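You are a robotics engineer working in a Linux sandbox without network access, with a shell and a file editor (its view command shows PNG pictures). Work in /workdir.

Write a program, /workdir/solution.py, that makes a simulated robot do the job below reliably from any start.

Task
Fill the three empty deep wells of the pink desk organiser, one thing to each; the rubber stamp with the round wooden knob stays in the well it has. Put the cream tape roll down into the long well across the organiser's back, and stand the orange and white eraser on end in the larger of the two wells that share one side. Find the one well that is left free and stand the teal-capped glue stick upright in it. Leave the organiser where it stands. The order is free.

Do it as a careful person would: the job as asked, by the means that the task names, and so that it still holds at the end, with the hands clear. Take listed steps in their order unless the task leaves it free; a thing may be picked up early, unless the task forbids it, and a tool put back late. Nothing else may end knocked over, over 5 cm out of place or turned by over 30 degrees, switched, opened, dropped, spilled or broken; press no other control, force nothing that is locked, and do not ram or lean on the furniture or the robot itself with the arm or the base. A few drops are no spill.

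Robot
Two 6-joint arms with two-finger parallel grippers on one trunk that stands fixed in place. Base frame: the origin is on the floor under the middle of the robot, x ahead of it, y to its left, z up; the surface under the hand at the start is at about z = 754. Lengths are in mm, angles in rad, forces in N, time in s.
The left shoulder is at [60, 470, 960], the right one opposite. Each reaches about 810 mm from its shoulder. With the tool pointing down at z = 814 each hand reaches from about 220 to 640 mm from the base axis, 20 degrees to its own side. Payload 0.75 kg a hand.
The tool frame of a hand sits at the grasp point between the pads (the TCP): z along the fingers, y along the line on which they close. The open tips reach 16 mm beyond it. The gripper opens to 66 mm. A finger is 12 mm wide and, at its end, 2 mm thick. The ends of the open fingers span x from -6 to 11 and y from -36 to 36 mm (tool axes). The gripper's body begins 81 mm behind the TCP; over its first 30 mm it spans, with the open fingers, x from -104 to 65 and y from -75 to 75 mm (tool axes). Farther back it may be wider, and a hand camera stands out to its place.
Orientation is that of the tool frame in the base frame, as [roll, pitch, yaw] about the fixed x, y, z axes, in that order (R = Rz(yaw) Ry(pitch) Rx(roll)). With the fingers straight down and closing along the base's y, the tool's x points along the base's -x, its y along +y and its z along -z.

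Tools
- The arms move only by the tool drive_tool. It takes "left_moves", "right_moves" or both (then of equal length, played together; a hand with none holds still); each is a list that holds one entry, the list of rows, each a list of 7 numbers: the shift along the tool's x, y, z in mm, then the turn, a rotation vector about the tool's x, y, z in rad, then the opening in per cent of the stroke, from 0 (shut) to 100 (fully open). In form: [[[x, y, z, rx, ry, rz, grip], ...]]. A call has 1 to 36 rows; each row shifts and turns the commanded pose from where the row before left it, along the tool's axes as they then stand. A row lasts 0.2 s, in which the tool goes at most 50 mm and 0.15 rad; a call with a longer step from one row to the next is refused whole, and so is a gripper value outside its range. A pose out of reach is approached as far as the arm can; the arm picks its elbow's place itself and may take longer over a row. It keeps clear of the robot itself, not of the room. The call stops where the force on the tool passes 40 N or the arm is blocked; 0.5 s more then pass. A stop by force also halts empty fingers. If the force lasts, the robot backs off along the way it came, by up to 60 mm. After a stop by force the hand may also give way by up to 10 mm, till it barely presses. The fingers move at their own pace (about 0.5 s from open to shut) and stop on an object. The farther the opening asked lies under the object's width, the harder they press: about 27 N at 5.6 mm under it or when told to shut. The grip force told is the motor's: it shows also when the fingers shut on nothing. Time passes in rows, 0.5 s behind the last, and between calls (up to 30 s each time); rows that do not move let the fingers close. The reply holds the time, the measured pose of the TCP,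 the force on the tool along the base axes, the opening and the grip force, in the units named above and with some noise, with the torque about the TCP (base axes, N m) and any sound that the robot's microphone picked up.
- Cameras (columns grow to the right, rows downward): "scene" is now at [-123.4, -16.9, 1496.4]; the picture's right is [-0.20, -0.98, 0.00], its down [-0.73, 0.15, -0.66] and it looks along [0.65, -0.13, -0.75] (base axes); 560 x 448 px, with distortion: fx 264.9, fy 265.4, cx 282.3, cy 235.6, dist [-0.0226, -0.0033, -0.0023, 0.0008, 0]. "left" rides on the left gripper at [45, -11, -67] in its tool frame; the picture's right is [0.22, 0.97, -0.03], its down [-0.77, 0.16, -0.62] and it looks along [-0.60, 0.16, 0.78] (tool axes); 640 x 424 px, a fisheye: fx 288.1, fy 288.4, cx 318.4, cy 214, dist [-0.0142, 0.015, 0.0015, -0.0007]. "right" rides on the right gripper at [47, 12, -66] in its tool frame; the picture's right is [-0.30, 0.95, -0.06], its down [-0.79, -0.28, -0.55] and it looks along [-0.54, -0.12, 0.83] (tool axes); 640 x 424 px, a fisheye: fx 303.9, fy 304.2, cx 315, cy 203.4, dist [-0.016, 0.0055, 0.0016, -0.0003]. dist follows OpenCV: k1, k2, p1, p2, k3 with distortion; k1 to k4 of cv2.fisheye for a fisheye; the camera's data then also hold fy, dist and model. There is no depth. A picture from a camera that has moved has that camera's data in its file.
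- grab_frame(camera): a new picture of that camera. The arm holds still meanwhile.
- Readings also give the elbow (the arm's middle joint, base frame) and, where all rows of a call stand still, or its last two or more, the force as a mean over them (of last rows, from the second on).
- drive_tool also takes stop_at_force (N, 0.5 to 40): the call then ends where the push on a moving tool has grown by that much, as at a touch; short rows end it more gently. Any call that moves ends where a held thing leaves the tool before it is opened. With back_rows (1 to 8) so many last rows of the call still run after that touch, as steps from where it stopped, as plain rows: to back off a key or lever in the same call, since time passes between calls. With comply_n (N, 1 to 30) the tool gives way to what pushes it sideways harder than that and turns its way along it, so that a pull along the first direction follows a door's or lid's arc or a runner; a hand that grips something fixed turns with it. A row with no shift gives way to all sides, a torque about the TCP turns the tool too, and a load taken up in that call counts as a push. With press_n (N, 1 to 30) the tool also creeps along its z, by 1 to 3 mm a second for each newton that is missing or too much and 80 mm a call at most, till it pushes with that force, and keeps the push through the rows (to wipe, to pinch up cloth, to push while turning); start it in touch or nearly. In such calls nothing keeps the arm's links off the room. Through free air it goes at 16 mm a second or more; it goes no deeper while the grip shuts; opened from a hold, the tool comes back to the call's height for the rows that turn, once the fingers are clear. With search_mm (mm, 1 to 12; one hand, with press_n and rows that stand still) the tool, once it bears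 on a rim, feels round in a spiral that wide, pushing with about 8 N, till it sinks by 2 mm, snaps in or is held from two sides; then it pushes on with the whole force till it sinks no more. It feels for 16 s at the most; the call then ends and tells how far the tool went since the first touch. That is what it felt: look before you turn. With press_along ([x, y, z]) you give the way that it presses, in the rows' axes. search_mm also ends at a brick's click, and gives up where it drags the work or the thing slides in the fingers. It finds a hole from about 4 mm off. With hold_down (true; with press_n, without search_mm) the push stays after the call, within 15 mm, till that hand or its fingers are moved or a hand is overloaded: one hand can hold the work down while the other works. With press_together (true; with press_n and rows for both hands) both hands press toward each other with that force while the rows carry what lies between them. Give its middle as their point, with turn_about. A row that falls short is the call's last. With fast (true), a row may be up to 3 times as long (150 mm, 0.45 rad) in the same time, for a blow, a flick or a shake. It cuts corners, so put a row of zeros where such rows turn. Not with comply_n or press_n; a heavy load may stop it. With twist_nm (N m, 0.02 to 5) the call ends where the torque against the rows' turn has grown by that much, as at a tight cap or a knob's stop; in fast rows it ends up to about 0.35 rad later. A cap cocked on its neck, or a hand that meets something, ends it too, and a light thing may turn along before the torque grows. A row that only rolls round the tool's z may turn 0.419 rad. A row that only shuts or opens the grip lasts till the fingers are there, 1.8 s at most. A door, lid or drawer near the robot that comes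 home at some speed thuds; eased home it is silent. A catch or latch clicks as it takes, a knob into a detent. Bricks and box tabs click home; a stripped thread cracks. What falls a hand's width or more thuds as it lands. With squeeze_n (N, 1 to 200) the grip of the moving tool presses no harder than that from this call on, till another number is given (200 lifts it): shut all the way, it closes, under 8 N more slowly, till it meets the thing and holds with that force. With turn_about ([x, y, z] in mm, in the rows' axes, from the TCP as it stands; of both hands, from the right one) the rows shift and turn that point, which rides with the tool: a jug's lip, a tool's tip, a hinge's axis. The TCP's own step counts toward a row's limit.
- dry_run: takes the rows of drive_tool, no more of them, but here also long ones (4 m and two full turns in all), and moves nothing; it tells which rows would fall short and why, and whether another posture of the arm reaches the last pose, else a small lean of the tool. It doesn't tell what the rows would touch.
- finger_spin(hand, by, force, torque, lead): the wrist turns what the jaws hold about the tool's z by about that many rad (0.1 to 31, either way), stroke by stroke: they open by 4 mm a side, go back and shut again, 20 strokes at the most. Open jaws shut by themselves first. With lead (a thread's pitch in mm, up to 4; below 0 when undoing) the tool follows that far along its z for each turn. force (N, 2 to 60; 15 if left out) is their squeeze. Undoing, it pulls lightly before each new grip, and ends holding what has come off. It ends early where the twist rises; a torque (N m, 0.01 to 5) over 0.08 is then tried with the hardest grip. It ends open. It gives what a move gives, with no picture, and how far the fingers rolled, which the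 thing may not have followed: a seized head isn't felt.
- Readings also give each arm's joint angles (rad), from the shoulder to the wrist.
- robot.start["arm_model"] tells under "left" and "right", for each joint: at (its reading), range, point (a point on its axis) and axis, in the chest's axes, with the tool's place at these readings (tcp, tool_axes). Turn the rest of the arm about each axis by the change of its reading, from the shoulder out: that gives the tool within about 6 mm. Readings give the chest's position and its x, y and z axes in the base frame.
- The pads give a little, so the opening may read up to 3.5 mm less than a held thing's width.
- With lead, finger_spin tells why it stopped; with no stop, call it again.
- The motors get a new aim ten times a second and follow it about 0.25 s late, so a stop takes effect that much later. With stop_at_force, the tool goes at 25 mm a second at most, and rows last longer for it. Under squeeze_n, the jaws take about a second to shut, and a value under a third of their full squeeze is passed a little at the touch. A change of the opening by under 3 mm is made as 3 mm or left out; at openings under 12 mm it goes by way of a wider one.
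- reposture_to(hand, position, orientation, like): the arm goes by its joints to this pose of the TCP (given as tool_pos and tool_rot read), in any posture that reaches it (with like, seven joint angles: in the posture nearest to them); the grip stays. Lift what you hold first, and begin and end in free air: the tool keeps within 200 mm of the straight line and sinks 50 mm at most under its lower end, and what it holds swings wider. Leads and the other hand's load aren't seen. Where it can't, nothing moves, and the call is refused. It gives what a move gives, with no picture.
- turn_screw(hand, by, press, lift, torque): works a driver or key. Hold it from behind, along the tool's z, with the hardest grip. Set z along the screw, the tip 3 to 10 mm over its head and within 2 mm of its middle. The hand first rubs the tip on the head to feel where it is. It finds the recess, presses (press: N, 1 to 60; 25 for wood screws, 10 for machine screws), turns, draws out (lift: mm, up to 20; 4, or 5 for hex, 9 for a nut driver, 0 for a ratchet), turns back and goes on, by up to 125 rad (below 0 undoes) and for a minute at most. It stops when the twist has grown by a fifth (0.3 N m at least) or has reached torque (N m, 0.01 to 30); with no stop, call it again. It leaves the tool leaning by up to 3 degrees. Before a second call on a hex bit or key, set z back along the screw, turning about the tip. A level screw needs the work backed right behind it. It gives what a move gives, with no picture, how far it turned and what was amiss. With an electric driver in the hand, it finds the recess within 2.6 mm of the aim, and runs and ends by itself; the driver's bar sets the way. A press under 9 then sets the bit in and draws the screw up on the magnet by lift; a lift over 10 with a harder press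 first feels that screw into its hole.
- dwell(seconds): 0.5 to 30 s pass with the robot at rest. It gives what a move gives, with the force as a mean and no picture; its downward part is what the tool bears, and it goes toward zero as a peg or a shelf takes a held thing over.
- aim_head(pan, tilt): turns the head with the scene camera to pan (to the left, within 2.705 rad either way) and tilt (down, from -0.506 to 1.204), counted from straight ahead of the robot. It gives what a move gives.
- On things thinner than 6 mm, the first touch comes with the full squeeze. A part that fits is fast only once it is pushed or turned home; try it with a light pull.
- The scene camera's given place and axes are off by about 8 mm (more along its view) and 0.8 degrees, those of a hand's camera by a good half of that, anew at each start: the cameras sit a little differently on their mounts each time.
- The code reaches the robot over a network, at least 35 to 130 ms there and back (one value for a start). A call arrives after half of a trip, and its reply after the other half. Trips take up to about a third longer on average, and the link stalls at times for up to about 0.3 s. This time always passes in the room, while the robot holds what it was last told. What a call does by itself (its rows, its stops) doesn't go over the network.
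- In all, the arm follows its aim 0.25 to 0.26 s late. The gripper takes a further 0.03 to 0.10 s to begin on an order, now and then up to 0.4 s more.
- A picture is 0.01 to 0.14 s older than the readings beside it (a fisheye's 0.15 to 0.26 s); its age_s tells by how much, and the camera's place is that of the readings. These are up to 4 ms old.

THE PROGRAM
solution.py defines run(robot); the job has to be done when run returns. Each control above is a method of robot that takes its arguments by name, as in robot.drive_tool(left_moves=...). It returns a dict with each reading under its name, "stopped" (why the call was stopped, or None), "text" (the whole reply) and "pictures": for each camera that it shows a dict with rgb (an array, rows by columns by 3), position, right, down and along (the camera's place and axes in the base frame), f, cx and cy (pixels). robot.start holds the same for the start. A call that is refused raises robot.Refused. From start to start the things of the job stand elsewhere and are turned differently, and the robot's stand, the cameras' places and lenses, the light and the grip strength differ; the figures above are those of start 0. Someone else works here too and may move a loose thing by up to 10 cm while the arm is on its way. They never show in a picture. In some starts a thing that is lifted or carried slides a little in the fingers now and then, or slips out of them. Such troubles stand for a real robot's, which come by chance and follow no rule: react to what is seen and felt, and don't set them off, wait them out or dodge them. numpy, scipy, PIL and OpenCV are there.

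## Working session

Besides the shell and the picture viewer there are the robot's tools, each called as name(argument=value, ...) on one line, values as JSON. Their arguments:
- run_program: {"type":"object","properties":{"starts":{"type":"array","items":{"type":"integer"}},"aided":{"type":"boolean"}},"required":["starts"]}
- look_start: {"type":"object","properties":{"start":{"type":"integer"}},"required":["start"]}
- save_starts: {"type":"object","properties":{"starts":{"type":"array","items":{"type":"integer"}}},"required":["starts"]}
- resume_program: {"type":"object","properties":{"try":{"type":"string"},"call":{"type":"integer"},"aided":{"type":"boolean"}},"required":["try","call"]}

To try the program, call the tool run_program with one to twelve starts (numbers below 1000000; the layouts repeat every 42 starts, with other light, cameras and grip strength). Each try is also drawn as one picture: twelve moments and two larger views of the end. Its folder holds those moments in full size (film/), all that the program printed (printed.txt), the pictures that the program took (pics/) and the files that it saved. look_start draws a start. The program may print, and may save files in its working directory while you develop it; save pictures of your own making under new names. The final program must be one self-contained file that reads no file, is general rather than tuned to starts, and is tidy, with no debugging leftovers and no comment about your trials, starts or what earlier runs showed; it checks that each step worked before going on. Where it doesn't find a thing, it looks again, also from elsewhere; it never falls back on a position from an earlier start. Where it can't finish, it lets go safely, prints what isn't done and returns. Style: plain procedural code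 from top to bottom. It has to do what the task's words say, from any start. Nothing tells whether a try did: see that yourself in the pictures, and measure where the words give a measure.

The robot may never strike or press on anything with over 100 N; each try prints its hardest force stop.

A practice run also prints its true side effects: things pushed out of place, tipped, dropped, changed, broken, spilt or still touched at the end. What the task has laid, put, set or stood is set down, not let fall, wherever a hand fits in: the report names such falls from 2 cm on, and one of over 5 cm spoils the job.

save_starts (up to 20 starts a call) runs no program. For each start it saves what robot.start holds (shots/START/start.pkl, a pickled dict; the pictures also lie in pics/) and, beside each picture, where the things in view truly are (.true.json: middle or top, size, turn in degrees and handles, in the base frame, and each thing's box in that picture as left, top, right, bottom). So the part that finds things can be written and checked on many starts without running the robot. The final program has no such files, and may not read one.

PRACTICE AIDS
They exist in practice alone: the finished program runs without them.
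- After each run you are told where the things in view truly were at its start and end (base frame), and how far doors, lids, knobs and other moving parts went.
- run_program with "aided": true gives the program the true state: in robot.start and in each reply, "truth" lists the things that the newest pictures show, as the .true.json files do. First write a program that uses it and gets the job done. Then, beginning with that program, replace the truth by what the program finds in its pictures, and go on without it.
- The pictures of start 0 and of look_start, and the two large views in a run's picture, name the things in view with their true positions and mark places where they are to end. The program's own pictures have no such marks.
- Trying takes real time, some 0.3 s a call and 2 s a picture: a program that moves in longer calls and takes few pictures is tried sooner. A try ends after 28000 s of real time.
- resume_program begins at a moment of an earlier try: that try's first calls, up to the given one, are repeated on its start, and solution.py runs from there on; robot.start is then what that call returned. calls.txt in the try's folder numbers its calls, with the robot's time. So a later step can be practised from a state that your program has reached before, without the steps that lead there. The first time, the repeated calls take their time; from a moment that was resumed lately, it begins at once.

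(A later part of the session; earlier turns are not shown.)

```bash
cd /workdir/dev && export OMP_NUM_THREADS=1 && python judge.py 20 2>&1 | tail -40; cat judge.py; cat rel2.py
```

```text
020_start220   org 4 | g ok z52 tilt 0 | t ok z29 tilt 90 | e ok z35 tilt 90 | drops ['13', '38', '22'] takes 5 area ['470', '346', '147']  cpu 43.7
020_start228   org 1 | g ok z53 tilt 0 | t ok z29 tilt 57 | e ok z35 tilt 90 | drops ['20', '42', '2'] takes 4 area ['472', '459', '147']  cpu 37.8
020_start229   org 1 | g ok z53 tilt 0 | t ok z29 tilt 90 | e ok z35 tilt 90 | drops ['0', '29', '17'] takes 5 area ['464', '571', '126']  cpu 51.0
020_start230   org 1 | g ok z52 tilt 0 | t ok z29 tilt 62 | e ok z35 tilt 90 | drops ['3', '20', '1'] takes 6 area ['511', '499', '145']  cpu 46.9
020_start231   org 1 | g ok z53 tilt 0 | t ok z30 tilt 90 | e ok z35 tilt 90 | drops ['9', '41', '12'] takes 5 area ['487', '239', '159']  cpu 37.7
020_start232   org 0 | g ok z52 tilt 0 | t ok z29 tilt 56 | e ok z35 tilt 90 | drops ['4', '41', '40'] takes 3 area ['522', '547', '116'] None cpu 18.4
020_start233   org 3 | g ok z52 tilt 0 | t ok z29 tilt 90 | e ok z35 tilt 90 | drops ['16', '36', '24'] takes 5 area ['477', '927', '155']  cpu 36.8
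020_start234   org 3 | g ok z53 tilt 0 | t ok z29 tilt 90 | e ok z35 tilt 90 | drops ['3', '17', '1'] takes 6 area ['496', '546', '137']  cpu 26.9
020_start235   org 3 | g ok z53 tilt 0 | t ok z28 tilt 46 | e ok z35 tilt 90 | drops ['4', '46', '11'] takes 4 area ['478', '528', '132']  cpu 40.9
020_start236   org 1 | g ok z53 tilt 0 | t ok z30 tilt 90 | e ok z35 tilt 90 | drops ['6', '31', '5'] takes 6 area ['482', '640', '127']  cpu 43.7
020_start237   org 3 | g ok z52 tilt 0 | t ok z29 tilt 90 | e ok z35 tilt 90 | drops ['16', '35', '33'] takes 5 area ['482', '375', '132'] None cpu 42.1
020_start238   org 3 | g ok z52 tilt 0 | t ok z29 tilt 90 | e ok z35 tilt 90 | drops ['7', '38', '15'] takes 5 area ['484', '339', '132']  cpu 43.2
from lib import *
import re
for f in sorted(sum([glob.glob(f'/workdir/runs/{int(r):03d}_*/log.pkl') for r in sys.argv[1:]],[])):
    D=pickle.load(open(f,'rb'));T={};o0=None
    for a,k,r in D['log']:
        for t in r.get('truth') or []:
            T[t['name']]=t
            if t['name']=='desk organiser' and o0 is None: o0=t
    txt=open(f.replace('log.pkl','debug.txt')).read()
    out=f[14:-8].ljust(14)
    if o0:
        o=T['desk organiser'];O=shift(np.array(o['centre'])-[0,0,50])@turn('z',np.radians(o['yaw']));out+=' org %.0f'%length(np.array(o['centre'])-o0['centre'])
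        for name in NAMES:
            t=T[name];p=apply(inverse(O),[t['centre']])[0];ok=wall_gap(name,p[0],p[1])>0 and p[2]<56 and (name[0]=='t' or abs(t.get('tilt',0)%180-(90 if name[0]=='e' else 0))<15)
            out+=' | %s %s z%.0f tilt %s'%(name[0],'ok' if ok else 'BAD',p[2],t.get('tilt'))
    print(out,'| drops',[(re.findall(r'way in %s.*drop (\d+)'%n,txt) or ['-'])[-1] for n in NAMES],'takes',txt.count('opening 0.0'),'area',re.findall(r'area .* (\d+)',txt),'None'*txt.count('off None'),'cpu',txt.split()[-1][:4])
from lib import *
import re
for f in sorted(sum([glob.glob(f'/workdir/runs/{int(r):03d}_*/log.pkl') for r in sys.argv[1:]],[])):
    D=pickle.load(open(f,'rb'));name='eraser'
    cs=[(n,c) for n,c in D['cells'] if any(a['holds']==name for a in c['arms'])]
    n,c=cs[-1];arm=[a for a in c['arms'] if a['holds']][0];h=arm['hand']
    t0=[t for t in D['log'][n-1][2].get('truth') or [] if t['name']==name]
    m=n
    while D['log'][m][1][h+'_moves'][0][0][6]==0: m+=1
    q=nominal_joints(h,read_pose(D['log'][m-1][2],h));q2=nominal_joints(h,read_pose(D['log'][m][2],h))
    O=[cc for k,cc in D['cells'] if k>n][0]['organiser']
    T=inverse(O)@true_pose(arm,q);P=T@arm['held at']
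    up=P[:3,2]*np.sign(P[2,2]);thin=unit(P[:3,1]*[1,1,0])
    S=apply(P,SURFACE[name]);g=[]
    for s in (1,-1):
        d=np.arange(0,50,.5);X=S[None]+s*d[:,None,None]*thin;g.append(d[(wall_gap(name,X[...,0],X[...,1]).min(1)<0).argmax()])
    if g[0]>g[1]: thin=-thin;g=g[::-1]
    Tl={}
    for a,k,r in D['log']:
        for t in r.get('truth') or []: Tl[t['name']]=t
    e=Tl[name];o=Tl['desk organiser'];OO=shift(np.array(o['centre'])-[0,0,50])@turn('z',np.radians(o['yaw']))
    mv=(apply(inverse(OO),[e['centre']])[0]-P[:3,3])@thin
    print(f[14:-8].ljust(13),h[0],'w %.0f'%grasp_width(name,inverse(arm['held at'])),'lean %2.0f'%np.degrees(np.arccos(-T[2,2])),'drop %2.0f'%(S[:,2].min()-4),'gaps %4.1f %4.1f'%tuple(g),'tilt to near %4.1f'%np.degrees(up@thin),'true',t0 and t0[0].get('tilt'),'end',e.get('tilt'),'moved %.1f'%mv)
print(t0)
```

```bash
cd /workdir && cat src/a_geom.py src/b_shapes.py src/g_plan.py
```

```text
"""Puts the tape roll, the eraser and the glue stick into their wells of the desk organiser.

Lengths are in mm and angles in rad. A pose is a 4 x 4 matrix; most helpers take stacks of them.
"""
import itertools

import cv2
import numpy as np
from scipy.ndimage import distance_transform_edt, gaussian_filter, map_coordinates
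from scipy.optimize import least_squares
from scipy.spatial.transform import Rotation

# ------------------------------------------------------------------ poses

QUARTER = np.pi / 2


def shift(offset):
    offset = np.asarray(offset, float)
    pose = np.tile(np.eye(4), offset.shape[:-1] + (1, 1))
    pose[..., :3, 3] = offset
    return pose


def turn(axis, angle):
    """Rotation about 'x', 'y' or 'z'."""
    i, j = {'x': (1, 2), 'y': (2, 0), 'z': (0, 1)}[axis]
    pose = np.tile(np.eye(4), np.shape(angle) + (1, 1))
    pose[..., i, i] = pose[..., j, j] = np.cos(angle)
    pose[..., j, i] = np.sin(angle)
    pose[..., i, j] = -np.sin(angle)
    return pose


def inverse(pose):
    return np.linalg.inv(pose)


def apply(pose, points):
    """Points (n, 3) moved by a pose, or by each pose of a stack."""
    return np.asarray(points, float) @ np.swapaxes(pose[..., :3, :3], -1, -2) + pose[..., None, :3, 3]


def from_vector(vector):
    pose = shift(vector[:3])
    pose[:3, :3] = Rotation.from_rotvec(vector[3:6]).as_matrix()
    return pose


def to_vector(pose):
    return np.concatenate([pose[..., :3, 3], Rotation.from_matrix(pose[..., :3, :3]).as_rotvec()], -1)


def about(point, pose):
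    """The same motion, with its rotation taken about the given point."""
    return shift(point) @ pose @ shift(-np.asarray(point, float))


def slid(pose, motion):
    """The pose slid by x and y and turned about the vertical."""
    return shift(motion[..., :3] * [1, 1, 0]) @ about(pose[:3, 3], turn('z', motion[..., 2])) @ pose


def raised(pose, height):
    return shift(np.multiply.outer(height, [0, 0, 1.0])) @ pose


def length(vectors):
    return np.linalg.norm(vectors, axis=-1)


def unit(vectors):
    return vectors / np.maximum(length(vectors), 1e-9)[..., None]


def grid(*axes):
    """Every combination of the given values, one to a row."""
    return np.stack(np.meshgrid(*axes, indexing='ij'), -1).reshape(-1, len(axes)).astype(float)


def rings(levels, count):
    """Points on circles round the z axis, given as (radius, z)."""
    angle = np.arange(count) * 2 * np.pi / count
    return np.vstack([np.c_[r * np.cos(angle), r * np.sin(angle), np.full(count, z)] for r, z in levels])


# ------------------------------------------------------------------ the arms' geometry

HANDS = ('left', 'right')
MIRROR = {'left': -1.0, 'right': 1.0}
SHOULDER = {'left': np.array([60.0, 470.0, 960.0]), 'right': np.array([60.0, -470.0, 960.0])}
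UPPER_ARM, UPPER_ARM_BEND, FOREARM, WRIST_TO_TCP = 305.85, 0.196, 300.0, 199.74
TIP_Z, TIP_X, STROKE = 16.0, 3.35, 66.0


def forearm_pose(hand, joints):
    """The forearm's frame at the wrist centre, x along the forearm."""
    q = np.moveaxis(np.asarray(joints, float), -1, 0)
    return (shift(SHOULDER[hand]) @ turn('z', MIRROR[hand] * q[0]) @ turn('y', q[1] + UPPER_ARM_BEND)
            @ shift([0, 0, UPPER_ARM]) @ turn('y', q[2] - UPPER_ARM_BEND - QUARTER) @ shift([FOREARM, 0, 0]))


def nominal_pose(hand, joints):
    """The tool pose that the robot reads at these joint angles."""
    q = np.moveaxis(np.asarray(joints, float), -1, 0)
    return (forearm_pose(hand, joints) @ turn('x', MIRROR[hand] * q[3]) @ turn('y', q[4])
            @ turn('x', MIRROR[hand] * q[5]) @ shift([WRIST_TO_TCP, 0, 0]) @ turn('y', QUARTER))


def nominal_joints(hand, pose):
    """Joint angles for a read pose; the elbow comes out straight where it is out of reach."""
    x, y, z = np.moveaxis(pose[..., :3, 3] - pose[..., :3, 2] * WRIST_TO_TCP - SHOULDER[hand], -1, 0)
    cosine = (x * x + y * y + z * z - UPPER_ARM ** 2 - FOREARM ** 2) / (2 * UPPER_ARM * FOREARM)
    bend = np.arccos(np.clip(cosine, -1, 1))
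    heading = np.arctan2(y, x)
    lift = np.arctan2(np.hypot(x, y), z) - np.arctan2(FOREARM * np.sin(bend), UPPER_ARM + FOREARM * np.cos(bend))
    wrist = turn('y', QUARTER - lift - bend) @ turn('z', -heading) @ pose @ turn('y', -QUARTER)
    side = MIRROR[hand]
    return np.stack([side * heading, lift - UPPER_ARM_BEND, bend + UPPER_ARM_BEND,
                     side * np.arctan2(wrist[..., 1, 0], -wrist[..., 2, 0]),
                     np.arccos(np.clip(wrist[..., 0, 0], -1, 1)),
                     side * np.arctan2(wrist[..., 0, 1], wrist[..., 0, 2])], -1)


def finger_corners(depth, opening, side):
    """The four corners of one finger's section at each depth behind its tip, in the tool frame.

    They come in the order: -x inner, -x outer, +x inner, +x outer.
    """
    depth = np.asarray(depth, float)
    across = (np.interp(depth, [0, 70, 90], [-1.55, -26.2, -27]),
              np.interp(depth, [0, 49, 60, 90], [8.25, 18.3, 27, 27]))
    outward = (0.096 * depth, np.interp(depth, [0, 55, 62], [2.05, 25.4, 26.5]))
    return np.array([np.c_[x, side * (opening / 2 + y), TIP_Z - depth] for x in across for y in outward])


# ------------------------------------------------------------------ the things' shapes

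# The organiser's frame stands on the desk under its middle: x to its right, y to its back.
RIM_HEIGHT, TRAY_WALL_HEIGHT, WELL_FLOOR = 100.0, 92.0, 4.0
CORNER_CENTRE, CORNER_RADIUS = np.array([85.5, 59.5]), 12.0
ORGANISER_BOX = grid([-100, 100], [-74, 74], [0, RIM_HEIGHT])
WELL = {'glue stick': np.array([[-97.5, -71.0], [-49.4, -34.2]]),
        'eraser': np.array([[-97.5, -31.7], [-49.4, 21.9]]),
        'tape roll': np.array([[-97.5, 24.4], [97.5, 71.5]])}

# A thing's frame is at its middle: z along the roll's axis, toward the cap, toward the white end.
NAMES = ('glue stick', 'tape roll', 'eraser')
HALF = {'glue stick': np.array([12.3, 12.3, 48.5]),
        'tape roll': np.array([25.0, 25.0, 8.0]),
        'eraser': np.array([11.0, 5.8, 31.0])}
SURFACE = {'glue stick': rings([(12.3, z) for z in np.linspace(-48.5, 48.5, 4)], 12),
           'tape roll': rings([(25, -8), (25, 8)], 24),
           'eraser': grid([-11, 11], [-5.8, 5.8], np.linspace(-31, 31, 4))}
RESTS = {'glue stick': [np.eye(4), turn('x', QUARTER)],
         'tape roll': [np.eye(4), turn('x', QUARTER)],
         'eraser': [turn('x', QUARTER), turn('y', QUARTER), np.eye(4), turn('x', np.pi)],
         'organiser': [np.eye(4)]}

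# What is coloured and what is plain on each thing, as convex pieces. A flat piece has the way that it faces.
SOLID = (0, 0, 0)
COLOURED = {'glue stick': [(rings([(12.1, 12), (12.3, 47), (11, 48.5)], 32), SOLID)],
            'tape roll': [(rings([(25, -8), (25, 8)], 48), SOLID)]
            + [(rings([(25, 8 * s)], 48), (0, 0, s)) for s in (-1, 1)],
            'eraser': [(grid([11 * s], [-5.8, 5.8], [-29.5, 8.1]), (s, 0, 0)) for s in (-1, 1)]
            + [(grid([-11, 11], [5.8 * s], [-29.5, 8.1]), (0, s, 0)) for s in (-1, 1)],
            'organiser': [(np.vstack([rings([(14.4, 0), (14.4, RIM_HEIGHT)], 8) + corner * [*CORNER_CENTRE, 0]
                                      for corner in grid([-1, 1], [-1, 1], [0])]), SOLID)]}
PLAIN = {'glue stick': [(rings([(11.6, -48.5), (12.15, -47), (12.15, 12)], 32), SOLID), (rings([(11.8, 48)], 24), (0, 0, 1))],
         'tape roll': [(rings([(r, 8 * s)], 24), (0, 0, s)) for s in (-1, 1) for r in (12.4, 15)],
         'eraser': [(grid([-10.6, 10.6], [-5.4, 5.4], [8.1, 30.7]), SOLID)]
         + [(grid([-10.6, 10.6], [-5.4, 5.4], [30.7 * s]), (0, 0, s)) for s in (-1, 1)]}
COLOURED_POINTS = {name: np.vstack([points for points, _ in pieces]) for name, pieces in COLOURED.items()}


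def rim_lines():
    """Points along the middle of the organiser's rims, and the rims' directions there."""
    side, back, inner, cross, split, radius = 98.75, 72.8, 48.2, 23.15, -32.95, 13.2
    lines = [([radius - side, back], [side - radius, back], RIM_HEIGHT),
             ([-inner, split], [-side, split], RIM_HEIGHT),
             ([5 - inner, cross], [inner - 5, cross], TRAY_WALL_HEIGHT)]
    for s in (-1, 1):
        lines += [([s * side, radius - back], [s * side, back - radius], RIM_HEIGHT),
                  ([s * inner, -back], [s * inner, cross], RIM_HEIGHT),
                  ([s * inner, cross], [s * side, cross], RIM_HEIGHT),
                  ([s * inner, -back], [s * (side - radius), -back], RIM_HEIGHT)]
    points, directions = [], []
    for first, last, height in lines:
        first, last = np.r_[first, height], np.r_[last, height]
        along, count = unit(last - first), int(length(last - first) / 4.5)
        points.append(np.linspace(first + 4 * along, last - 4 * along, count))
        directions.append(np.tile(along, (count, 1)))
    return np.vstack(points), np.vstack(directions)


RIM, RIM_DIRECTION = rim_lines()


def resting(name, pose, level):
    """The pose raised or lowered till the thing rests on that level."""
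    pose = pose.copy()
    pose[..., 2, 3] += level - apply(pose, SURFACE.get(name, ORGANISER_BOX))[..., 2].min(-1)
    return pose


def grasp_width(name, grasp):
    """The thing's width between the fingers, with the tool at this pose in its frame."""
    return np.ptp(SURFACE[name] @ grasp[:3, 1])


def depth_inside(name, points):
    """How deep points of a thing's frame lie under its outer surface."""
    depths = HALF[name] - np.abs(points)
    if name != 'eraser':
        depths[..., 0] = HALF[name][0] - length(points[..., :2])
    return depths.min(-1)


def wall_gap(name, x, y):
    """How far points (organiser's frame) are inside the walls of this thing's well."""
    (left, front), (right, back) = WELL[name]
    corner = np.hypot(np.maximum(np.abs(x) - CORNER_CENTRE[0], 0), np.maximum(np.abs(y) - CORNER_CENTRE[1], 0))
    straight = np.minimum(np.minimum(x - left, right - x), np.minimum(y - front, back - y))
    return np.where(corner > 0, np.minimum(straight, CORNER_RADIUS - corner), straight)


# ------------------------------------------------------------------ choosing how to take and put

def pinches(roll, height, bite):
    """Tool poses, at every pitch, whose fingertips reach by the bite past a point on a thing's axis."""
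    return (shift([0, 0, height]) @ turn('z', roll) @ turn('y', np.radians(np.arange(90, 271, 5)))
            @ shift([-TIP_X, 0, bite - TIP_Z]))


# The tool's poses in each thing's frame, and the turns that leave the thing's shape as it is.
GRASPS = {'glue stick': np.vstack([pinches(0, 34, 3), turn('x', np.pi) @ pinches(0, 34, 3)[::2]]),
          'tape roll': np.vstack([turn('x', QUARTER) @ pinches(0, 19, 3)[6:31:2], pinches(0, 0, 3)]),
          'eraser': np.vstack([pinches(0, 24, 2), pinches(QUARTER, 22, 0)])}
ROLLS = turn('z', np.arange(24) * np.pi / 12)
ALIKE = {'glue stick': ROLLS,
         'tape roll': np.vstack([ROLLS, ROLLS @ turn('x', np.pi)]),
         'eraser': np.vstack([ROLLS[::12], ROLLS[::12] @ turn('x', np.pi)])}

# How each thing may be put down on the desk, how it goes into its well, and what counts there.
PUT_DOWN = {'glue stick': np.vstack([ROLLS[:1], ROLLS[::2] @ turn('x', QUARTER)]),
            'tape roll': np.vstack([ROLLS[:1], ROLLS[:12] @ turn('x', QUARTER)]),
            'eraser': np.vstack([ROLLS[:12] @ rest for rest in RESTS['eraser'][:3]])}
STANDING = {'glue stick': np.eye(4), 'tape roll': turn('x', QUARTER), 'eraser': np.eye(4)}
WELL_SPREAD = {'glue stick': (8, 3, 0.3, 0, 0), 'tape roll': (70, 12, 0.35, 0.6, 0.4), 'eraser': (9, 11, QUARTER, 0, 0)}
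RIM_GAP = {'glue stick': 3.5, 'tape roll': 2.0, 'eraser': 1.2}
DROP_WEIGHT = {'glue stick': 1.2, 'tape roll': 1.0, 'eraser': 2.3}
SKEWS = turn('z', [0, -0.12, 0.12, -0.24, 0.24])
OPEN_TO_TAKE, OPEN_TO_RELEASE = 20.0, 3.5
LIFT, ENTRY_GAP = 35.0, 12.0
REGRASP_COST, ROLLING_COST = 14.0, 15.0


def backed_off(tool):
    return raised(tool, 15) @ shift([0, 0, -35])


def crowding(gaps):
    return np.where(gaps > 4, 0.03 * np.maximum(25 - gaps, 0) ** 2, np.inf)


def desk_costs(cell, arm, name, poses, grasps):
    """The cost of having the thing in each grasp at each pose on the desk, by pose, like turn and grasp."""
    tools = poses[:, None, None] @ ALIKE[name][:, None] @ grasps
    costs = np.full(tools.shape[:3], np.inf)
    good = (np.abs(tools[..., 2, 1]) < 0.25) & (tools[..., 2, 2] < -0.45)
    joints = joints_for(arm, np.stack([tools[good], backed_off(tools[good]), raised(tools[good], LIFT)], 1))
    over_desk = (tools[good][:, 2, :3] @ BODY.T).min(1) + tools[good][:, 2, 3] - cell['desk']
    cost = strain(joints).max(1) + crowding(1.5 * over_desk - 4) + 2 * (1 + tools[good][:, 2, 2])
    cost += 400 * tools[good][:, 2, 1] ** 2
    fingers = finger_points(min(grasp_width(name, grasps[-1]) + OPEN_TO_TAKE, STROKE))
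    near = np.isfinite(cost)
    cost[near] += crowding(arm_gap(arm, joints[near, :2], fingers, standing_obstacles(cell, name)).min(1))
    costs[good] = cost
    return costs


def least_rise(name, points):
    """By how much each set of points (organiser's frame) has to rise to keep off the rims."""
    x, y, z = np.moveaxis(points.astype(np.float32), -1, 0)
    rim = np.where((np.abs(x) < 43) & (y < 40), TRAY_WALL_HEIGHT, RIM_HEIGHT) + RIM_GAP[name]
    return np.maximum(((wall_gap(name, x, y) < RIM_GAP[name]) * (rim - z)).max(-1), 0.5)


def well_costs(cell, arm, name, grasp, choices):
    """The cost of each choice of a pose in the well, and the tool's lowest pose over it.

    A choice is a shift in x and y, a turn, a tilt, a spin and the number of a like turn. The
    fingers taper, so the rims may keep them from taking the thing all the way to the floor.
    """
    x, y, yaw, tilt, spin, like = choices.T
    poses = (shift(np.c_[x, y, 0 * x] + [*WELL[name].mean(0), 0]) @ turn('z', yaw) @ turn('x', tilt)
             @ STANDING[name] @ ALIKE[name][like.astype(int)] @ turn('z', spin))
    costs, tools = np.full(len(choices), np.inf), poses @ grasp
    good = np.flatnonzero(tools[:, 2, 2] < -0.5)
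    poses = resting(name, poses[good], WELL_FLOOR)
    gaps = wall_gap(name, *apply(poses, SURFACE[name]).T[:2]).min(0)
    entries = joints_for(arm, cell['organiser'] @ raised(poses @ grasp, RIM_HEIGHT - WELL_FLOOR + ENTRY_GAP))
    kept = np.flatnonzero((gaps > 3) & (joint_room(entries) > 0))[:300]
    if not len(kept):
        return costs, tools
    good, lowest = good[kept], poses[kept] @ grasp
    fingers = finger_points(grasp_width(name, grasp), 2)
    drops = least_rise(name, apply(lowest, np.vstack([fingers, BODY[BODY[:, 2] > -115] + [0, 0, 4]])))
    tools[good] = cell['organiser'] @ raised(lowest, drops)
    joints = joints_for(arm, tools[good])
    around = [desk_slab(cell)] + [apply(cell[part], DIVIDER) for part in ('divider',) if part in cell]
    costs[good] = (DROP_WEIGHT[name] * np.interp(drops, [0, 18, 42, 48, 100], [0, 16, 50, 70, 400])
                   + 1.5 * np.maximum(6.5 - gaps[kept], 0) + (name != 'tape roll') * 0.5 * np.hypot(x, y)[good]
                   + strain(entries[kept]) + strain(joints) + crowding(arm_gap(arm, joints, fingers[-12:], around)))
    return costs, tools


def way_into_well(cell, arm, name, grasp, rounds):
    """The least cost that a search finds for putting the thing into its well in this grasp, and the tool's pose."""
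    chance, spread = np.random.default_rng(0), np.array([*WELL_SPREAD[name], 0])
    choices = chance.uniform(-spread, spread, (1200 * rounds, 6))
    choices[:, 5] = chance.integers(len(ALIKE[name]), size=len(choices))
    for count in range(rounds):
        costs, tools = well_costs(cell, arm, name, grasp, choices)
        if not np.isfinite(costs.min()):
            break
        best = choices[np.argsort(costs)[:10]]
        choices = np.vstack([best, np.tile(best, (24, 1)) + chance.normal(0, spread / (4 + 2 * count), (240, 6))])
    return costs.min(), tools[costs.argmin()]


def free_spots(cell, name):
    """Poses on plain, free desk at which the thing could be put down to take it another way."""
    places = apply(cell['map frame'], grid(np.arange(-160, 321, 40), np.arange(-320, 1, 40), [0]))
    places = places[on_map(cell, 'plain round', places) > 45]
    places = places[gap_to(standing_obstacles(cell, name), places[:, None]) > 55]
    poses = shift(places[::1 + len(places) // 45])[:, None] @ PUT_DOWN[name]
    return resting(name, poses.reshape(-1, 4, 4), cell['desk'])


def costs_to_go(cell, name):
    """What it costs to finish from each grasp of each arm, and from each free spot, with regrasps if need be."""
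    if name not in cell['well costs']:
        cell['well costs'][name] = np.array([[way_into_well(cell, arm, name, grasp, 4)[0] for grasp in GRASPS[name]]
                                             for arm in cell['arms']])
    spots, from_grasp = free_spots(cell, name), cell['well costs'][name]
    handling = np.stack([desk_costs(cell, arm, name, spots, GRASPS[name]).min(1) + arm['handicap']
                         for arm in cell['arms']], 1)
    regrasping = REGRASP_COST + 0.1 * np.maximum(110 - on_map(cell, 'from edge', spots[:, :3, 3]), 0)
    regrasping += ROLLING_COST * (name == 'glue stick') * (spots[:, 2, 2] < 0.5)
    for _ in range(2):
        from_spot = (handling + from_grasp).min((1, 2)) + regrasping
        from_grasp = np.minimum(from_grasp, (handling + from_spot[:, None, None]).min(0, initial=np.inf))
    return from_grasp, spots, from_spot


def choose_take(cell, name):
    """The arm that should take the thing as it lies, the tool's pose at it, and the grasp once it is held.

    The two differ where the tool has to come at a skew, which goes when the fingers close.
    """
    pose = cell['things'][name]
    skewed = resting(name, pose @ SKEWS, apply(pose, SURFACE[name])[:, 2].min())
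    costs = np.array([desk_costs(cell, arm, name, skewed, GRASPS[name]) + arm['handicap'] + to_go
                      for arm, to_go in zip(cell['arms'], costs_to_go(cell, name)[0])])
    if not np.isfinite(costs.min()):
        del cell['things'][name]
        raise RuntimeError('no hand can bring the %s to its well' % name)
    arm, skew, like, grasp = np.unravel_index(costs.argmin(), costs.shape)
    grasp = ALIKE[name][like] @ GRASPS[name][grasp]
    return cell['arms'][arm], inverse(pose) @ skewed[skew] @ grasp, grasp


def choose_spot(cell, arm):
    """The cost of going on by way of the desk, and the pose in which to put the held thing down."""
    name = arm['holds']
    _, spots, from_spot = costs_to_go(cell, name)
    if not len(spots):
        return np.inf, None
    costs = desk_costs(cell, arm, name, spots, inverse(arm['held at'])[None])[..., 0] + from_spot[:, None]
    spot, like = np.unravel_index(costs.argmin(), costs.shape)
    return costs.min(), spots[spot] @ ALIKE[name][like]
```

```bash
cd /workdir && cat src/c_vision.py
```

```text
# ------------------------------------------------------------------ cameras

def given_camera_pose(picture):
    pose = shift(picture['position'])
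    axes = np.array([picture['right'], picture['down'], picture['along']], float).T
    pose[:3, :3] = Rotation.from_matrix(axes).as_matrix()
    return pose


def radial_terms(k, a, b):
    """The scale and the two offsets of the plain lens model at (a, b)."""
    r2 = np.minimum(a * a + b * b, 4.0)
    return (1 + r2 * (k[0] + r2 * (k[1] + r2 * k[4])),
            2 * k[2] * a * b + k[3] * (r2 + 2 * a * a), k[2] * (r2 + 2 * b * b) + 2 * k[3] * a * b)


def project(picture, points):
    """Pixels of points given in the camera's frame."""
    k = picture['dist']
    x, y, z = np.moveaxis(points, -1, 0)
    if picture['model'] == 'fisheye':
        radius = np.maximum(np.hypot(x, y), 1e-9)
        angle = np.arctan2(radius, z)
        scale = angle * np.polyval([*k[3::-1], 1], np.minimum(angle, 1.4) ** 2) / radius
        a, b = x * scale, y * scale
    else:
        a, b = x / np.maximum(z, 1), y / np.maximum(z, 1)
        scale, da, db = radial_terms(k, a, b)
        a, b = a * scale + da, b * scale + db
    return np.stack([picture['f'] * a + picture['cx'], picture['fy'] * b + picture['cy']], -1)


def rays(picture, pixels):
    """Unit directions, in the camera's frame, of pixels."""
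    k = picture['dist']
    x = (pixels[..., 0] - picture['cx']) / picture['f']
    y = (pixels[..., 1] - picture['cy']) / picture['fy']
    if picture['model'] == 'fisheye':
        angle = radius = np.maximum(np.hypot(x, y), 1e-9)
        for _ in range(12):
            angle = (angle + radius / np.polyval([*k[3::-1], 1], np.minimum(angle, 1.4) ** 2)) / 2
        return np.stack([x / radius * np.sin(angle), y / radius * np.sin(angle), np.cos(angle)], -1)
    a, b = x, y
    for _ in range(12):
        scale, da, db = radial_terms(k, a, b)
        a, b = (x - da) / scale, (y - db) / scale
    return unit(np.stack([a, b, np.ones_like(a)], -1))


def all_rays(picture):
    return rays(picture, np.dstack(np.indices(picture['rgb'].shape[:2], np.float32)[::-1]))


def on_level(camera, directions, height):
    """Where rays of a camera meet a level plane; rays that rise end far away."""
    directions = directions @ camera[:3, :3].T
    return camera[:3, 3] + directions * ((height - camera[2, 3]) / np.minimum(directions[..., 2:], -1e-3))


def sample(image, pixels, outside=np.nan):
    return map_coordinates(image, [pixels[..., 1], pixels[..., 0]], order=1, cval=outside, output=float)


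def edge_normals(picture, pose, points, directions):
    """Pixels of points on a model's edges, and the edges' normals in the picture."""
    pixels = project(picture, apply(pose, points))
    along = unit(project(picture, apply(pose, points + directions)) - pixels)
    return pixels, along[:, ::-1] * [-1, 1]


def direction_kinds(normals):
    """Which of eight directions, over half a turn, each normal is nearest to."""
    return np.round(np.arctan2(normals[:, 1], normals[:, 0]) * 8 / np.pi).astype(int) % 8


def profiles(image, pixels, normals, steps):
    """The image across each edge point, averaged a little along the edge."""
    across = pixels[:, None] + normals[:, None] * steps[:, None]
    along = (normals[:, ::-1] * [1, -1])[:, None]
    return np.mean([sample(image, across + along * k) for k in (-1.5, -0.5, 0.5, 1.5)], 0)


def hull_mask(picture, corners, grow=0):
    """The part of the picture that the convex hull of a few corners (camera frame) covers."""
    mask = np.zeros(picture['rgb'].shape[:2], np.uint8)
    between = np.linspace(corners[:, None], corners[None], 7).reshape(-1, 3)
    between = between[between[:, 2] > 0]
    if len(between) > 2:
        cv2.fillConvexPoly(mask, cv2.convexHull(project(picture, between).round().astype(np.int32)), 1)
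    return grown(mask, grow)


def grown(mask, pixels):
    return cv2.dilate(mask.astype(np.uint8), np.ones((2 * pixels + 1, 2 * pixels + 1), np.uint8)) > 0


# ------------------------------------------------------------------ seeing the fingers

def finger_outline(opening):
    """Points on the open fingers' outline, its direction there and a way into the finger."""
    points, directions, inward = [], [], []
    for side in (-1, 1):
        corners = finger_corners(np.linspace(2, 34, 12), opening, side)
        for edge in (corners[0], corners[3]):
            points.append(edge)
            directions.append(np.tile(unit(edge[1] - edge[0]), (12, 1)))
            inward.append(corners.mean(0) - edge)
        points.append(grid(np.linspace(0, 6.7, 5), [side * opening / 2], [TIP_Z]))
        directions.append(np.tile([1, 0, 0], (5, 1)))
        inward.append(np.tile([0, 3 * side, 0], (5, 1)))
    return np.vstack(points), np.vstack(directions), np.vstack(inward)


def fit_mount(picture, mount, opening):
    """The camera's pose in the tool frame, from the fingers' outline, and how many points agree."""
    points, directions, inward = finger_outline(opening)
    grey = gaussian_filter(picture['rgb'].mean(2), 0.7)

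    def outward(pose):
        pixels, normals = edge_normals(picture, inverse(pose), points, directions)
        away = pixels - project(picture, apply(inverse(pose), points + inward))
        return pixels, normals * np.sign((away * normals).sum(1))[:, None]

    normals = outward(mount)[1]
    offsets = grid(np.arange(-12, 13), np.arange(-12, 13), np.arange(-18, 19, 2))
    tried = project(picture, apply(inverse(mount), points) - offsets[:, None])
    level = gaussian_filter(np.log(grey + 25), 1.0)
    contrast = np.nan_to_num(sample(level, tried + 2.5 * normals) - sample(level, tried - 2.5 * normals))
    error = np.r_[offsets[np.clip(contrast, -0.5, 0.5).mean(1).argmax()], 0, 0, 0]
    spread = np.array([3, 3, 5, 0.005, 0.005, 0.005])
    for reach in (5, 2.5):
        pixels, normals = outward(mount @ from_vector(error))
        steps = np.arange(-reach - 1, reach + 1.01, 0.125)
        profile = profiles(grey, pixels, normals, steps)
        rise = np.nan_to_num(profile[:, 16:] - profile[:, :-16])
        found, clear = pixels + normals * steps[8:-8][rise.argmax(1), None], rise.max(1) > 12

        def misfit(vector):
            moved = project(picture, apply(inverse(mount @ from_vector(vector)), points))
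            return np.r_[((moved - found) * normals).sum(1)[clear] / 0.3, vector / spread]

        result = least_squares(misfit, error, loss='cauchy', f_scale=2.5, x_scale=spread)
        error = result.x
    return mount @ from_vector(error), int((np.abs(result.fun[:-6]) < 2).sum())


def finger_mask(picture, mount, opening):
    """The part of a hand camera's picture that its own fingers cover."""
    mask = np.zeros(picture['rgb'].shape[:2], bool)
    for side, depths in itertools.product((-1, 1), ([0, 25], [25, 49], [49, 62], [62, 85])):
        corners = finger_corners(depths, opening, side).reshape(-1, 3)
        mask |= hull_mask(picture, apply(inverse(mount), corners), 3)
    return mask


# ------------------------------------------------------------------ seeing the organiser

def rim_image(picture):
    """An image in which the rims stand out from both the desk and the wells."""
    rgb = picture['rgb'].astype(np.float32)
    return rgb[..., 0] - 0.55 * rgb[..., 1]


def search_rims(picture, pose, span=60):
    """A rough pose of the organiser (camera frame), slid and turned onto the bright lines."""
    image = rim_image(picture)
    smooth = gaussian_filter(picture['rgb'].astype(np.float32), (1.5, 1.5, 0))
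    reddish = smooth[..., 0] > 1.15 * smooth[..., 1] + 4
    if not reddish.any():
        return pose
    xx, xy, yy = [gaussian_filter(image, 1.8, order=order) / (0.04 * np.median(image[reddish]))
                  for order in ((0, 2), (1, 1), (2, 0))]
    lines = []
    for angle in np.arange(8) * np.pi / 8:
        c, s = np.cos(angle), np.sin(angle)
        ridge = (np.clip(-(c * c * xx + 2 * c * s * xy + s * s * yy), 0, 1) * reddish).astype(np.float32)
        lines.append(np.pad(cv2.blur(cv2.dilate(ridge, np.ones((3, 3))), (3, 3)), 2 * span))
    best, middle = -1.0, apply(pose, [[0, 0, RIM_HEIGHT]])[0]
    for angle, farther in grid(np.radians(np.arange(-12, 13, 2)), np.linspace(-0.07, 0.07, 5)):
        tried = shift(farther * middle) @ pose @ turn('z', angle)
        pixels, normals = edge_normals(picture, tried, RIM[::2], RIM_DIRECTION[::2])
        votes = np.zeros((2 * span + 1, 2 * span + 1), np.float32)
        for (u, v), kind in zip(pixels.round().astype(int), direction_kinds(normals)):
            if -span <= u < image.shape[1] + span and -span <= v < image.shape[0] + span:
                votes += lines[kind][v + span:v + 3 * span + 1, u + span:u + 3 * span + 1]
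        if votes.max() > best:
            best, chosen = votes.max(), tried
            target = pixels + np.unravel_index(votes.argmax(), votes.shape)[::-1] - span

    def misfit(vector):
        moved = project(picture, apply(from_vector(vector) @ chosen, RIM[::2]))
        return np.r_[(moved - target).ravel() / 10, vector[:3] / 8]

    return from_vector(least_squares(misfit, np.zeros(6), x_scale=[1, 1, 1, 0.01, 0.01, 0.01]).x) @ chosen


def fit_rims(picture, pose, hidden):
    """The organiser's exact pose in the camera frame, or None if its rims aren't where they should be."""
    image = gaussian_filter(rim_image(picture), 0.7)
    for reach in (7, 3, 3):
        pixels, normals = edge_normals(picture, pose, RIM, RIM_DIRECTION)
        in_view = sample(hidden.astype(float), pixels, 1.0) == 0
        stride = np.clip(0.7 * picture['f'] / length(apply(pose, RIM)), 0.8, 2.5)[:, None]
        steps = np.arange(-reach - 4, reach + 4.01, 0.25)
        profile = profiles(image, pixels, normals * stride, steps)
        middle, before, after = profile[:, 16:-16], profile[:, :-32], profile[:, 32:]
        height = np.nan_to_num(middle - np.maximum(before, after) / 2 - (before + after) / 4, nan=-1)
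        peak = np.nan_to_num(middle - (profile[:, 6:-26] + profile[:, 26:-6]) / 2, nan=-1)
        near = np.abs(np.arange(height.shape[1]) - height.argmax(1)[:, None]) <= 6
        found = pixels + normals * stride * steps[16:-16][np.where(near, peak, -9).argmax(1), None]
        clear = in_view & (height.max(1) > 4)
        if clear.sum() < 40:
            return None

        def misfit(vector):
            moved = project(picture, apply(pose @ about([0, 0, RIM_HEIGHT], from_vector(vector)), RIM))
            return ((moved - found) * normals / stride).sum(1)[clear]

        result = least_squares(misfit, np.zeros(6), loss='cauchy', f_scale=reach / 6,
                               x_scale=[1, 1, 1, 0.01, 0.01, 0.01])
        pose = pose @ about([0, 0, RIM_HEIGHT], from_vector(result.x))
    agreeing = (np.abs(result.fun) < 0.8).sum()
    return pose if agreeing >= max(50, 0.65 * in_view.sum()) else None


# ------------------------------------------------------------------ seeing the loose things

def tints(picture):
    """How much redder, yellower and lighter than the desk each pixel is, as logarithms."""
    rgb = cv2.GaussianBlur(picture['rgb'].astype(np.float32), (0, 0), 1.0) + 4
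    darkest = rgb.min(2)
    logs = np.log(rgb / np.median(rgb[darkest >= np.percentile(darkest, 75)], 0))
    red, yellow, light = logs[..., 0] - logs[..., 1], logs[..., 1] - logs[..., 2], logs[..., 1]
    grey = ((np.abs(red) < 0.08) & (np.abs(yellow) < 0.11) & (light > -0.6)).astype(np.float32)
    return red, yellow - cv2.blur(yellow * grey, (121, 121)) / (cv2.blur(grey, (121, 121)) + 0.02), light


def colour_mask(view, name):
    red, yellow, light = view['tints']
    if name == 'organiser':
        return (red > 0.17) & (yellow < 0.08 + 0.4 * red) & (light > -2.2)
    if name == 'glue stick':
        return (red < -0.3) & (yellow > -0.3) & (light > -1.8)
    if name == 'tape roll':
        return (yellow > 0.06 + 0.5 * np.maximum(red - 0.05, 0)) & (red > -0.04) & (red < 0.22) & (light > -1.0)
    reddish, orange = (red > 0.22) & (light > -2.0), yellow - 0.36 * np.minimum(red, 0.7)
    pink = reddish & view['organiser']
    if pink.any():
        pink &= orange < np.median(orange[pink]) + 0.09
    return reddish & ~pink


def blobs(mask, least):
    """The connected parts of a mask that have at least so many pixels, the largest first."""
    mask = cv2.morphologyEx(mask.astype(np.uint8), cv2.MORPH_CLOSE, np.ones((3, 3), np.uint8))
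    count, labels, stats, _ = cv2.connectedComponentsWithStats(mask)
    order = sorted(range(1, count), key=lambda label: -stats[label, cv2.CC_STAT_AREA])
    return [labels == label for label in order[:8] if stats[label, cv2.CC_STAT_AREA] >= least]


def outline_rays(view, blob):
    """Rays through a blob's outline, moved onto the sharpest change of colour next to it."""
    contour = max(cv2.findContours(blob.astype(np.uint8), cv2.RETR_EXTERNAL, cv2.CHAIN_APPROX_NONE)[0], key=len)
    filled = cv2.drawContours(np.zeros(blob.shape, np.float32), [contour], 0, 1.0, -1)
    pixels = contour[::1 + len(contour) // 160, 0]
    pixels = pixels[~view['hidden'][pixels[:, 1], pixels[:, 0]]].astype(float)
    slopes = np.gradient(cv2.GaussianBlur(filled, (0, 0), 2.5))[::-1]
    normals = -unit(np.stack([sample(slope, pixels, 0) for slope in slopes], -1))
    steps = np.arange(-3, 3.51, 0.25)
    rgb = cv2.GaussianBlur(view['picture']['rgb'].astype(np.float32), (0, 0), 0.6)
    profile = np.stack([profiles(rgb[..., c], pixels, normals, steps) for c in range(3)], -1)
    change = profile[:, 6:] - profile[:, :-6]
    change = length(change - 0.6 * change.mean(2, keepdims=True))
    whole = np.isfinite(change).all(1)
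    return rays(view['picture'], (pixels + normals * steps[3:-3][np.nan_to_num(change).argmax(1), None])[whole])


def hull_order(points):
    """The numbers of those points (camera frame) that make up their outline."""
    flat = points / (points @ unit(points.mean(0)))[:, None]
    return cv2.convexHull(flat[:, :2].astype(np.float32) * 1000, returnPoints=False)[:, 0]


def hull_misfit(outline, points):
    """The angle by which each ray passes outside the convex hull of points (camera frame)."""
    hull = points[hull_order(points)]
    normals = unit(np.cross(hull, np.roll(hull, 1, 0)))
    return (outline @ (normals * -np.sign(normals @ points.mean(0))[:, None]).T).max(1)


def outline_misfit(name, outline, pose):
    """The angle from each ray to the nearest border of the thing's colour, at a pose in the camera frame."""
    eye = -pose[:3, 3] @ pose[:3, :3]
    misfits = np.array([np.ones(len(outline))] + [hull_misfit(outline, apply(pose, points))
                                                  for points, faces in COLOURED[name]
                                                  if (eye - points[0]) @ faces >= 0])
    return misfits[np.abs(misfits).argmin(0), np.arange(len(outline))]


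def fit_outline(view, name, outline, pose_at, spread):
    """Fits the numbers of pose_at, which gives the thing's pose in the camera frame, to its outline.

    Each number is expected near 0, within its spread. Gives the pose and a cost that is near 0 for
    a perfect fit and 1 or more for none.
    """
    spread, scale = np.asarray(spread, float), view['picture']['f']

    def misfit(numbers, soft):
        off = outline_misfit(name, outline, pose_at(numbers)) * scale
        return np.r_[np.sign(off) * soft * np.sqrt(np.log1p((off / soft) ** 2)), 1.5 * numbers / spread]

    numbers = np.zeros(len(spread))
    for soft in (5.0, 0.7):
        numbers = least_squares(misfit, numbers, args=(soft,), x_scale=spread, max_nfev=20, ftol=1e-3).x
    pose = pose_at(numbers)
    off = outline_misfit(name, outline, pose) * scale
    return pose, np.mean(off ** 2 / (off ** 2 + 1.5))


def hull_area(pixels):
    return cv2.contourArea(cv2.convexHull(pixels.astype(np.float32)))


def white_end_contrast(view, pose):
    """How much lighter the lying eraser's white end is than the shadow round it, if it has this pose."""
    flat = np.abs(pose[2, :3]) < 0.5
    border = np.vstack([grid([-1, 1], [-1, 1], np.linspace(0.45, 0.9, 5)), grid([-0.4, 0.4], [-0.4, 0.4], [1])])
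    top = np.where(flat, border * (HALF['eraser'] - 2.5), pose[2, :3] * HALF['eraser'])
    foot = np.where(flat, border * (HALF['eraser'] + 1.5), -pose[2, :3] * HALF['eraser'])
    light = np.where(view['hidden'], np.nan, view['tints'][2])
    contrast = sample(light, pixels_of(view, apply(pose, top))) - sample(light, pixels_of(view, apply(pose, foot)))
    return np.clip(np.nan_to_num(contrast, nan=0.1), -0.4, 0.4).mean()


def label_contrast(view, pose):
    """How patchy the picture is where the glue stick's printed body would be, if it has this pose."""
    points = apply(pose, rings([(8, z) for z in np.linspace(-46, 0, 24)], 6)).reshape(24, 6, 3)
    light = sample(np.where(view['robot'], np.nan, view['tints'][2]), pixels_of(view, points))
    return np.nan_to_num(np.minimum(np.abs(light[3:-3] - (light[:-6] + light[6:]) / 2), 0.2), nan=0.03).mean()


def pixels_of(view, points):
    return project(view['picture'], apply(inverse(view['camera']), points))


def find_on_desk(view, name, level, mask, before):
    """The poses, the likeliest first, of a thing that rests on a level and shows in the mask of its colour.

    It is taken to rest on the same face as in the pose before, unless another fits clearly better.
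    """
    to_camera = inverse(view['camera'])
    middle_before = apply(resting(name, before, level), COLOURED_POINTS[name])[:, 2].mean()
    found = []
    for blob in blobs(mask, 12):
        pixels, outline = np.argwhere(blob)[:, ::-1], outline_rays(view, blob)
        if len(outline) < 10:
            continue
        whole = not (blob & view['hidden']).any()
        direction, area = rays(view['picture'], pixels.mean(0)), hull_area(pixels) + len(outline) / 2
        for rank, rest in enumerate(RESTS[name]):
            looks_round = rank == 0 and name in ('glue stick', 'tape roll')
            guesses = resting(name, turn('z', np.arange(1 if looks_round else 24) * np.pi / 12) @ rest, level)
            middles = apply(guesses, COLOURED_POINTS[name]).mean(1)
            guesses = shift(on_level(view['camera'], direction, middles[0, 2]) - middles) @ guesses
            rough = [np.abs(outline_misfit(name, outline, to_camera @ guess)).mean() for guess in guesses]
            on_end = name == 'eraser' and rank >= 2
            for guess in guesses[:12:2] if on_end else guesses[np.argmin(rough) % 12::12]:
                if not 0.25 < area / hull_area(pixels_of(view, apply(guess, COLOURED_POINTS[name]))) < 1.8:
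                    continue
                pose, cost = fit_outline(view, name, outline, lambda n: to_camera @ slid(guess, n),
                                         [20, 20, 0.001 if looks_round else 1])
                pose = view['camera'] @ pose
                filled = area / hull_area(pixels_of(view, apply(pose, COLOURED_POINTS[name])))
                cost += max(0, (0.75 if whole else 0.45) - filled)
                if name == 'eraser' and not on_end:
                    cost += 0.1 - min(white_end_contrast(view, pose), 0.15)
                if name == 'glue stick' and not looks_round:
                    cost += 5 * max(0.06 - label_contrast(view, pose), 0)
                tipped = abs(middles[0, 2] - middle_before) > 3
                if cost < (0.45 if tipped else 0.6):
                    found.append((cost + tipped * (0.06 + 100 / area), pose))
    return [pose for _, pose in sorted(found, key=lambda entry: entry[0])]


def edge_points(name, pose):
    """Points on the thing's visible edges at a pose in the camera frame, and the steps between them."""
    eye, points, directions = -pose[:3, 3] @ pose[:3, :3], [], []
    for corners, faces in COLOURED[name] + PLAIN[name]:
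        if (eye - corners[0]) @ faces >= 0:
            hull = corners[hull_order(apply(pose, corners))]
            for first, last in zip(hull, np.roll(hull, 1, 0)):
                count = int(length(last - first) / 3) + 1
                points.append(np.linspace(first, last, 2 * count + 1)[1::2])
                directions.append(np.tile((last - first) / count, (count, 1)))
    points, directions = np.vstack(points), np.vstack(directions)
    visible = depth_inside(name, points + 8 * unit(eye - points)) < 0.9
    return points[visible], directions[visible]


def slopes_across(image, blur):
    """The steepness of an image with several channels in each of eight directions."""
    du, dv = [gaussian_filter(image, (blur, blur, 0), order=order) for order in ((0, 1, 0), (1, 0, 0))]
    return np.array([length(du * np.cos(angle) + dv * np.sin(angle)) for angle in np.arange(8) * np.pi / 8], np.float32)


def edge_images(view, name):
    """How clear an edge each pixel is, from 0 to 1, by direction. Borders of the thing's colour count most."""
    slopes = slopes_across(np.log(view['picture']['rgb'].astype(np.float32) + 30), 1.3)
    slopes = np.maximum(slopes - 0.7 * gaussian_filter(slopes, (0, 4, 4)), 0) / (2.5 * np.median(slopes))
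    coloured = cv2.medianBlur(colour_mask(view, name).astype(np.uint8), 5)[..., None].astype(np.float32)
    return slopes ** 2 / (slopes ** 2 + 1) * np.minimum(0.5 + 4 * slopes_across(coloured, 2.5), 1)


def edge_clarity(view, name, edges, pose):
    """How clear the picture's edge is in each small patch that an edge of the thing crosses."""
    points, directions = edge_points(name, pose)
    points = np.vstack(np.linspace(points - directions / 2, points + directions / 2, 8))
    pixels, normals = edge_normals(view['picture'], pose, points, np.tile(directions, (8, 1)))
    used = sample(view['robot'].astype(float), pixels, 1.0) == 0
    u, v = pixels[used].round().astype(int).T
    patches = np.unique(u // 5 * 1000 + v // 5, return_inverse=True)[1]
    clarity = np.zeros(patches.max(initial=0) + 1)
    np.maximum.at(clarity, patches, edges[direction_kinds(normals[used]), v, u])
    return clarity


def track(view, name, pose_at, spread):
    """Finds the numbers of pose_at, near 0 within their spread, that put the thing's edges on the picture's.

    pose_at gives poses in the camera frame. Also gives how clear the edges are there, patch by patch.
    """
    picture, edges = view['picture'], edge_images(view, name)
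    chance, best = np.random.default_rng(0), np.zeros((1, len(spread)))
    for count, scale, reach in ((7000, 1, 11), (3000, 0.2, 7), (2000, 0.1, 3), (1000, 0.05, 1), (600, 0.03, 1)):
        points, directions = edge_points(name, pose_at(best[0]))
        pixels, normals = edge_normals(picture, pose_at(best[0]), points, directions)
        used = np.flatnonzero(sample(view['robot'].astype(float), pixels, 1.0) == 0)[::1 + reach // 6]
        if len(used) < 8:
            break
        weights = length(project(picture, apply(pose_at(best[0]), points + directions)) - pixels)[used]
        images = np.array([cv2.blur(cv2.dilate(image, np.ones((reach, reach))), (reach, reach)) for image in edges])
        images[:, view['robot']] = images[:, [0, -1]] = images[..., [0, -1]] = 0.3
        first, second, third = best[chance.integers(len(best), size=(3, count))]
        noise = chance.normal(0, spread, first.shape) * scale * chance.random((count, 1)) ** 0.5
        tried = np.vstack([best, first + noise + (second - third) * chance.random((count, 1)) ** 3])
        pixels = project(picture, apply(pose_at(tried), points[used]).astype(np.float32))
        u, v = np.clip(pixels, 0, np.array(edges.shape[:0:-1]) - 1).round().astype(int).T
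        scores = np.average(images[direction_kinds(normals[used])[:, None], v, u], 0, weights)
        best = tried[np.argsort(0.02 * length(tried / spread) - scores)[:count // 60]]
    return best[0], edge_clarity(view, name, edges, pose_at(best[0]))
```

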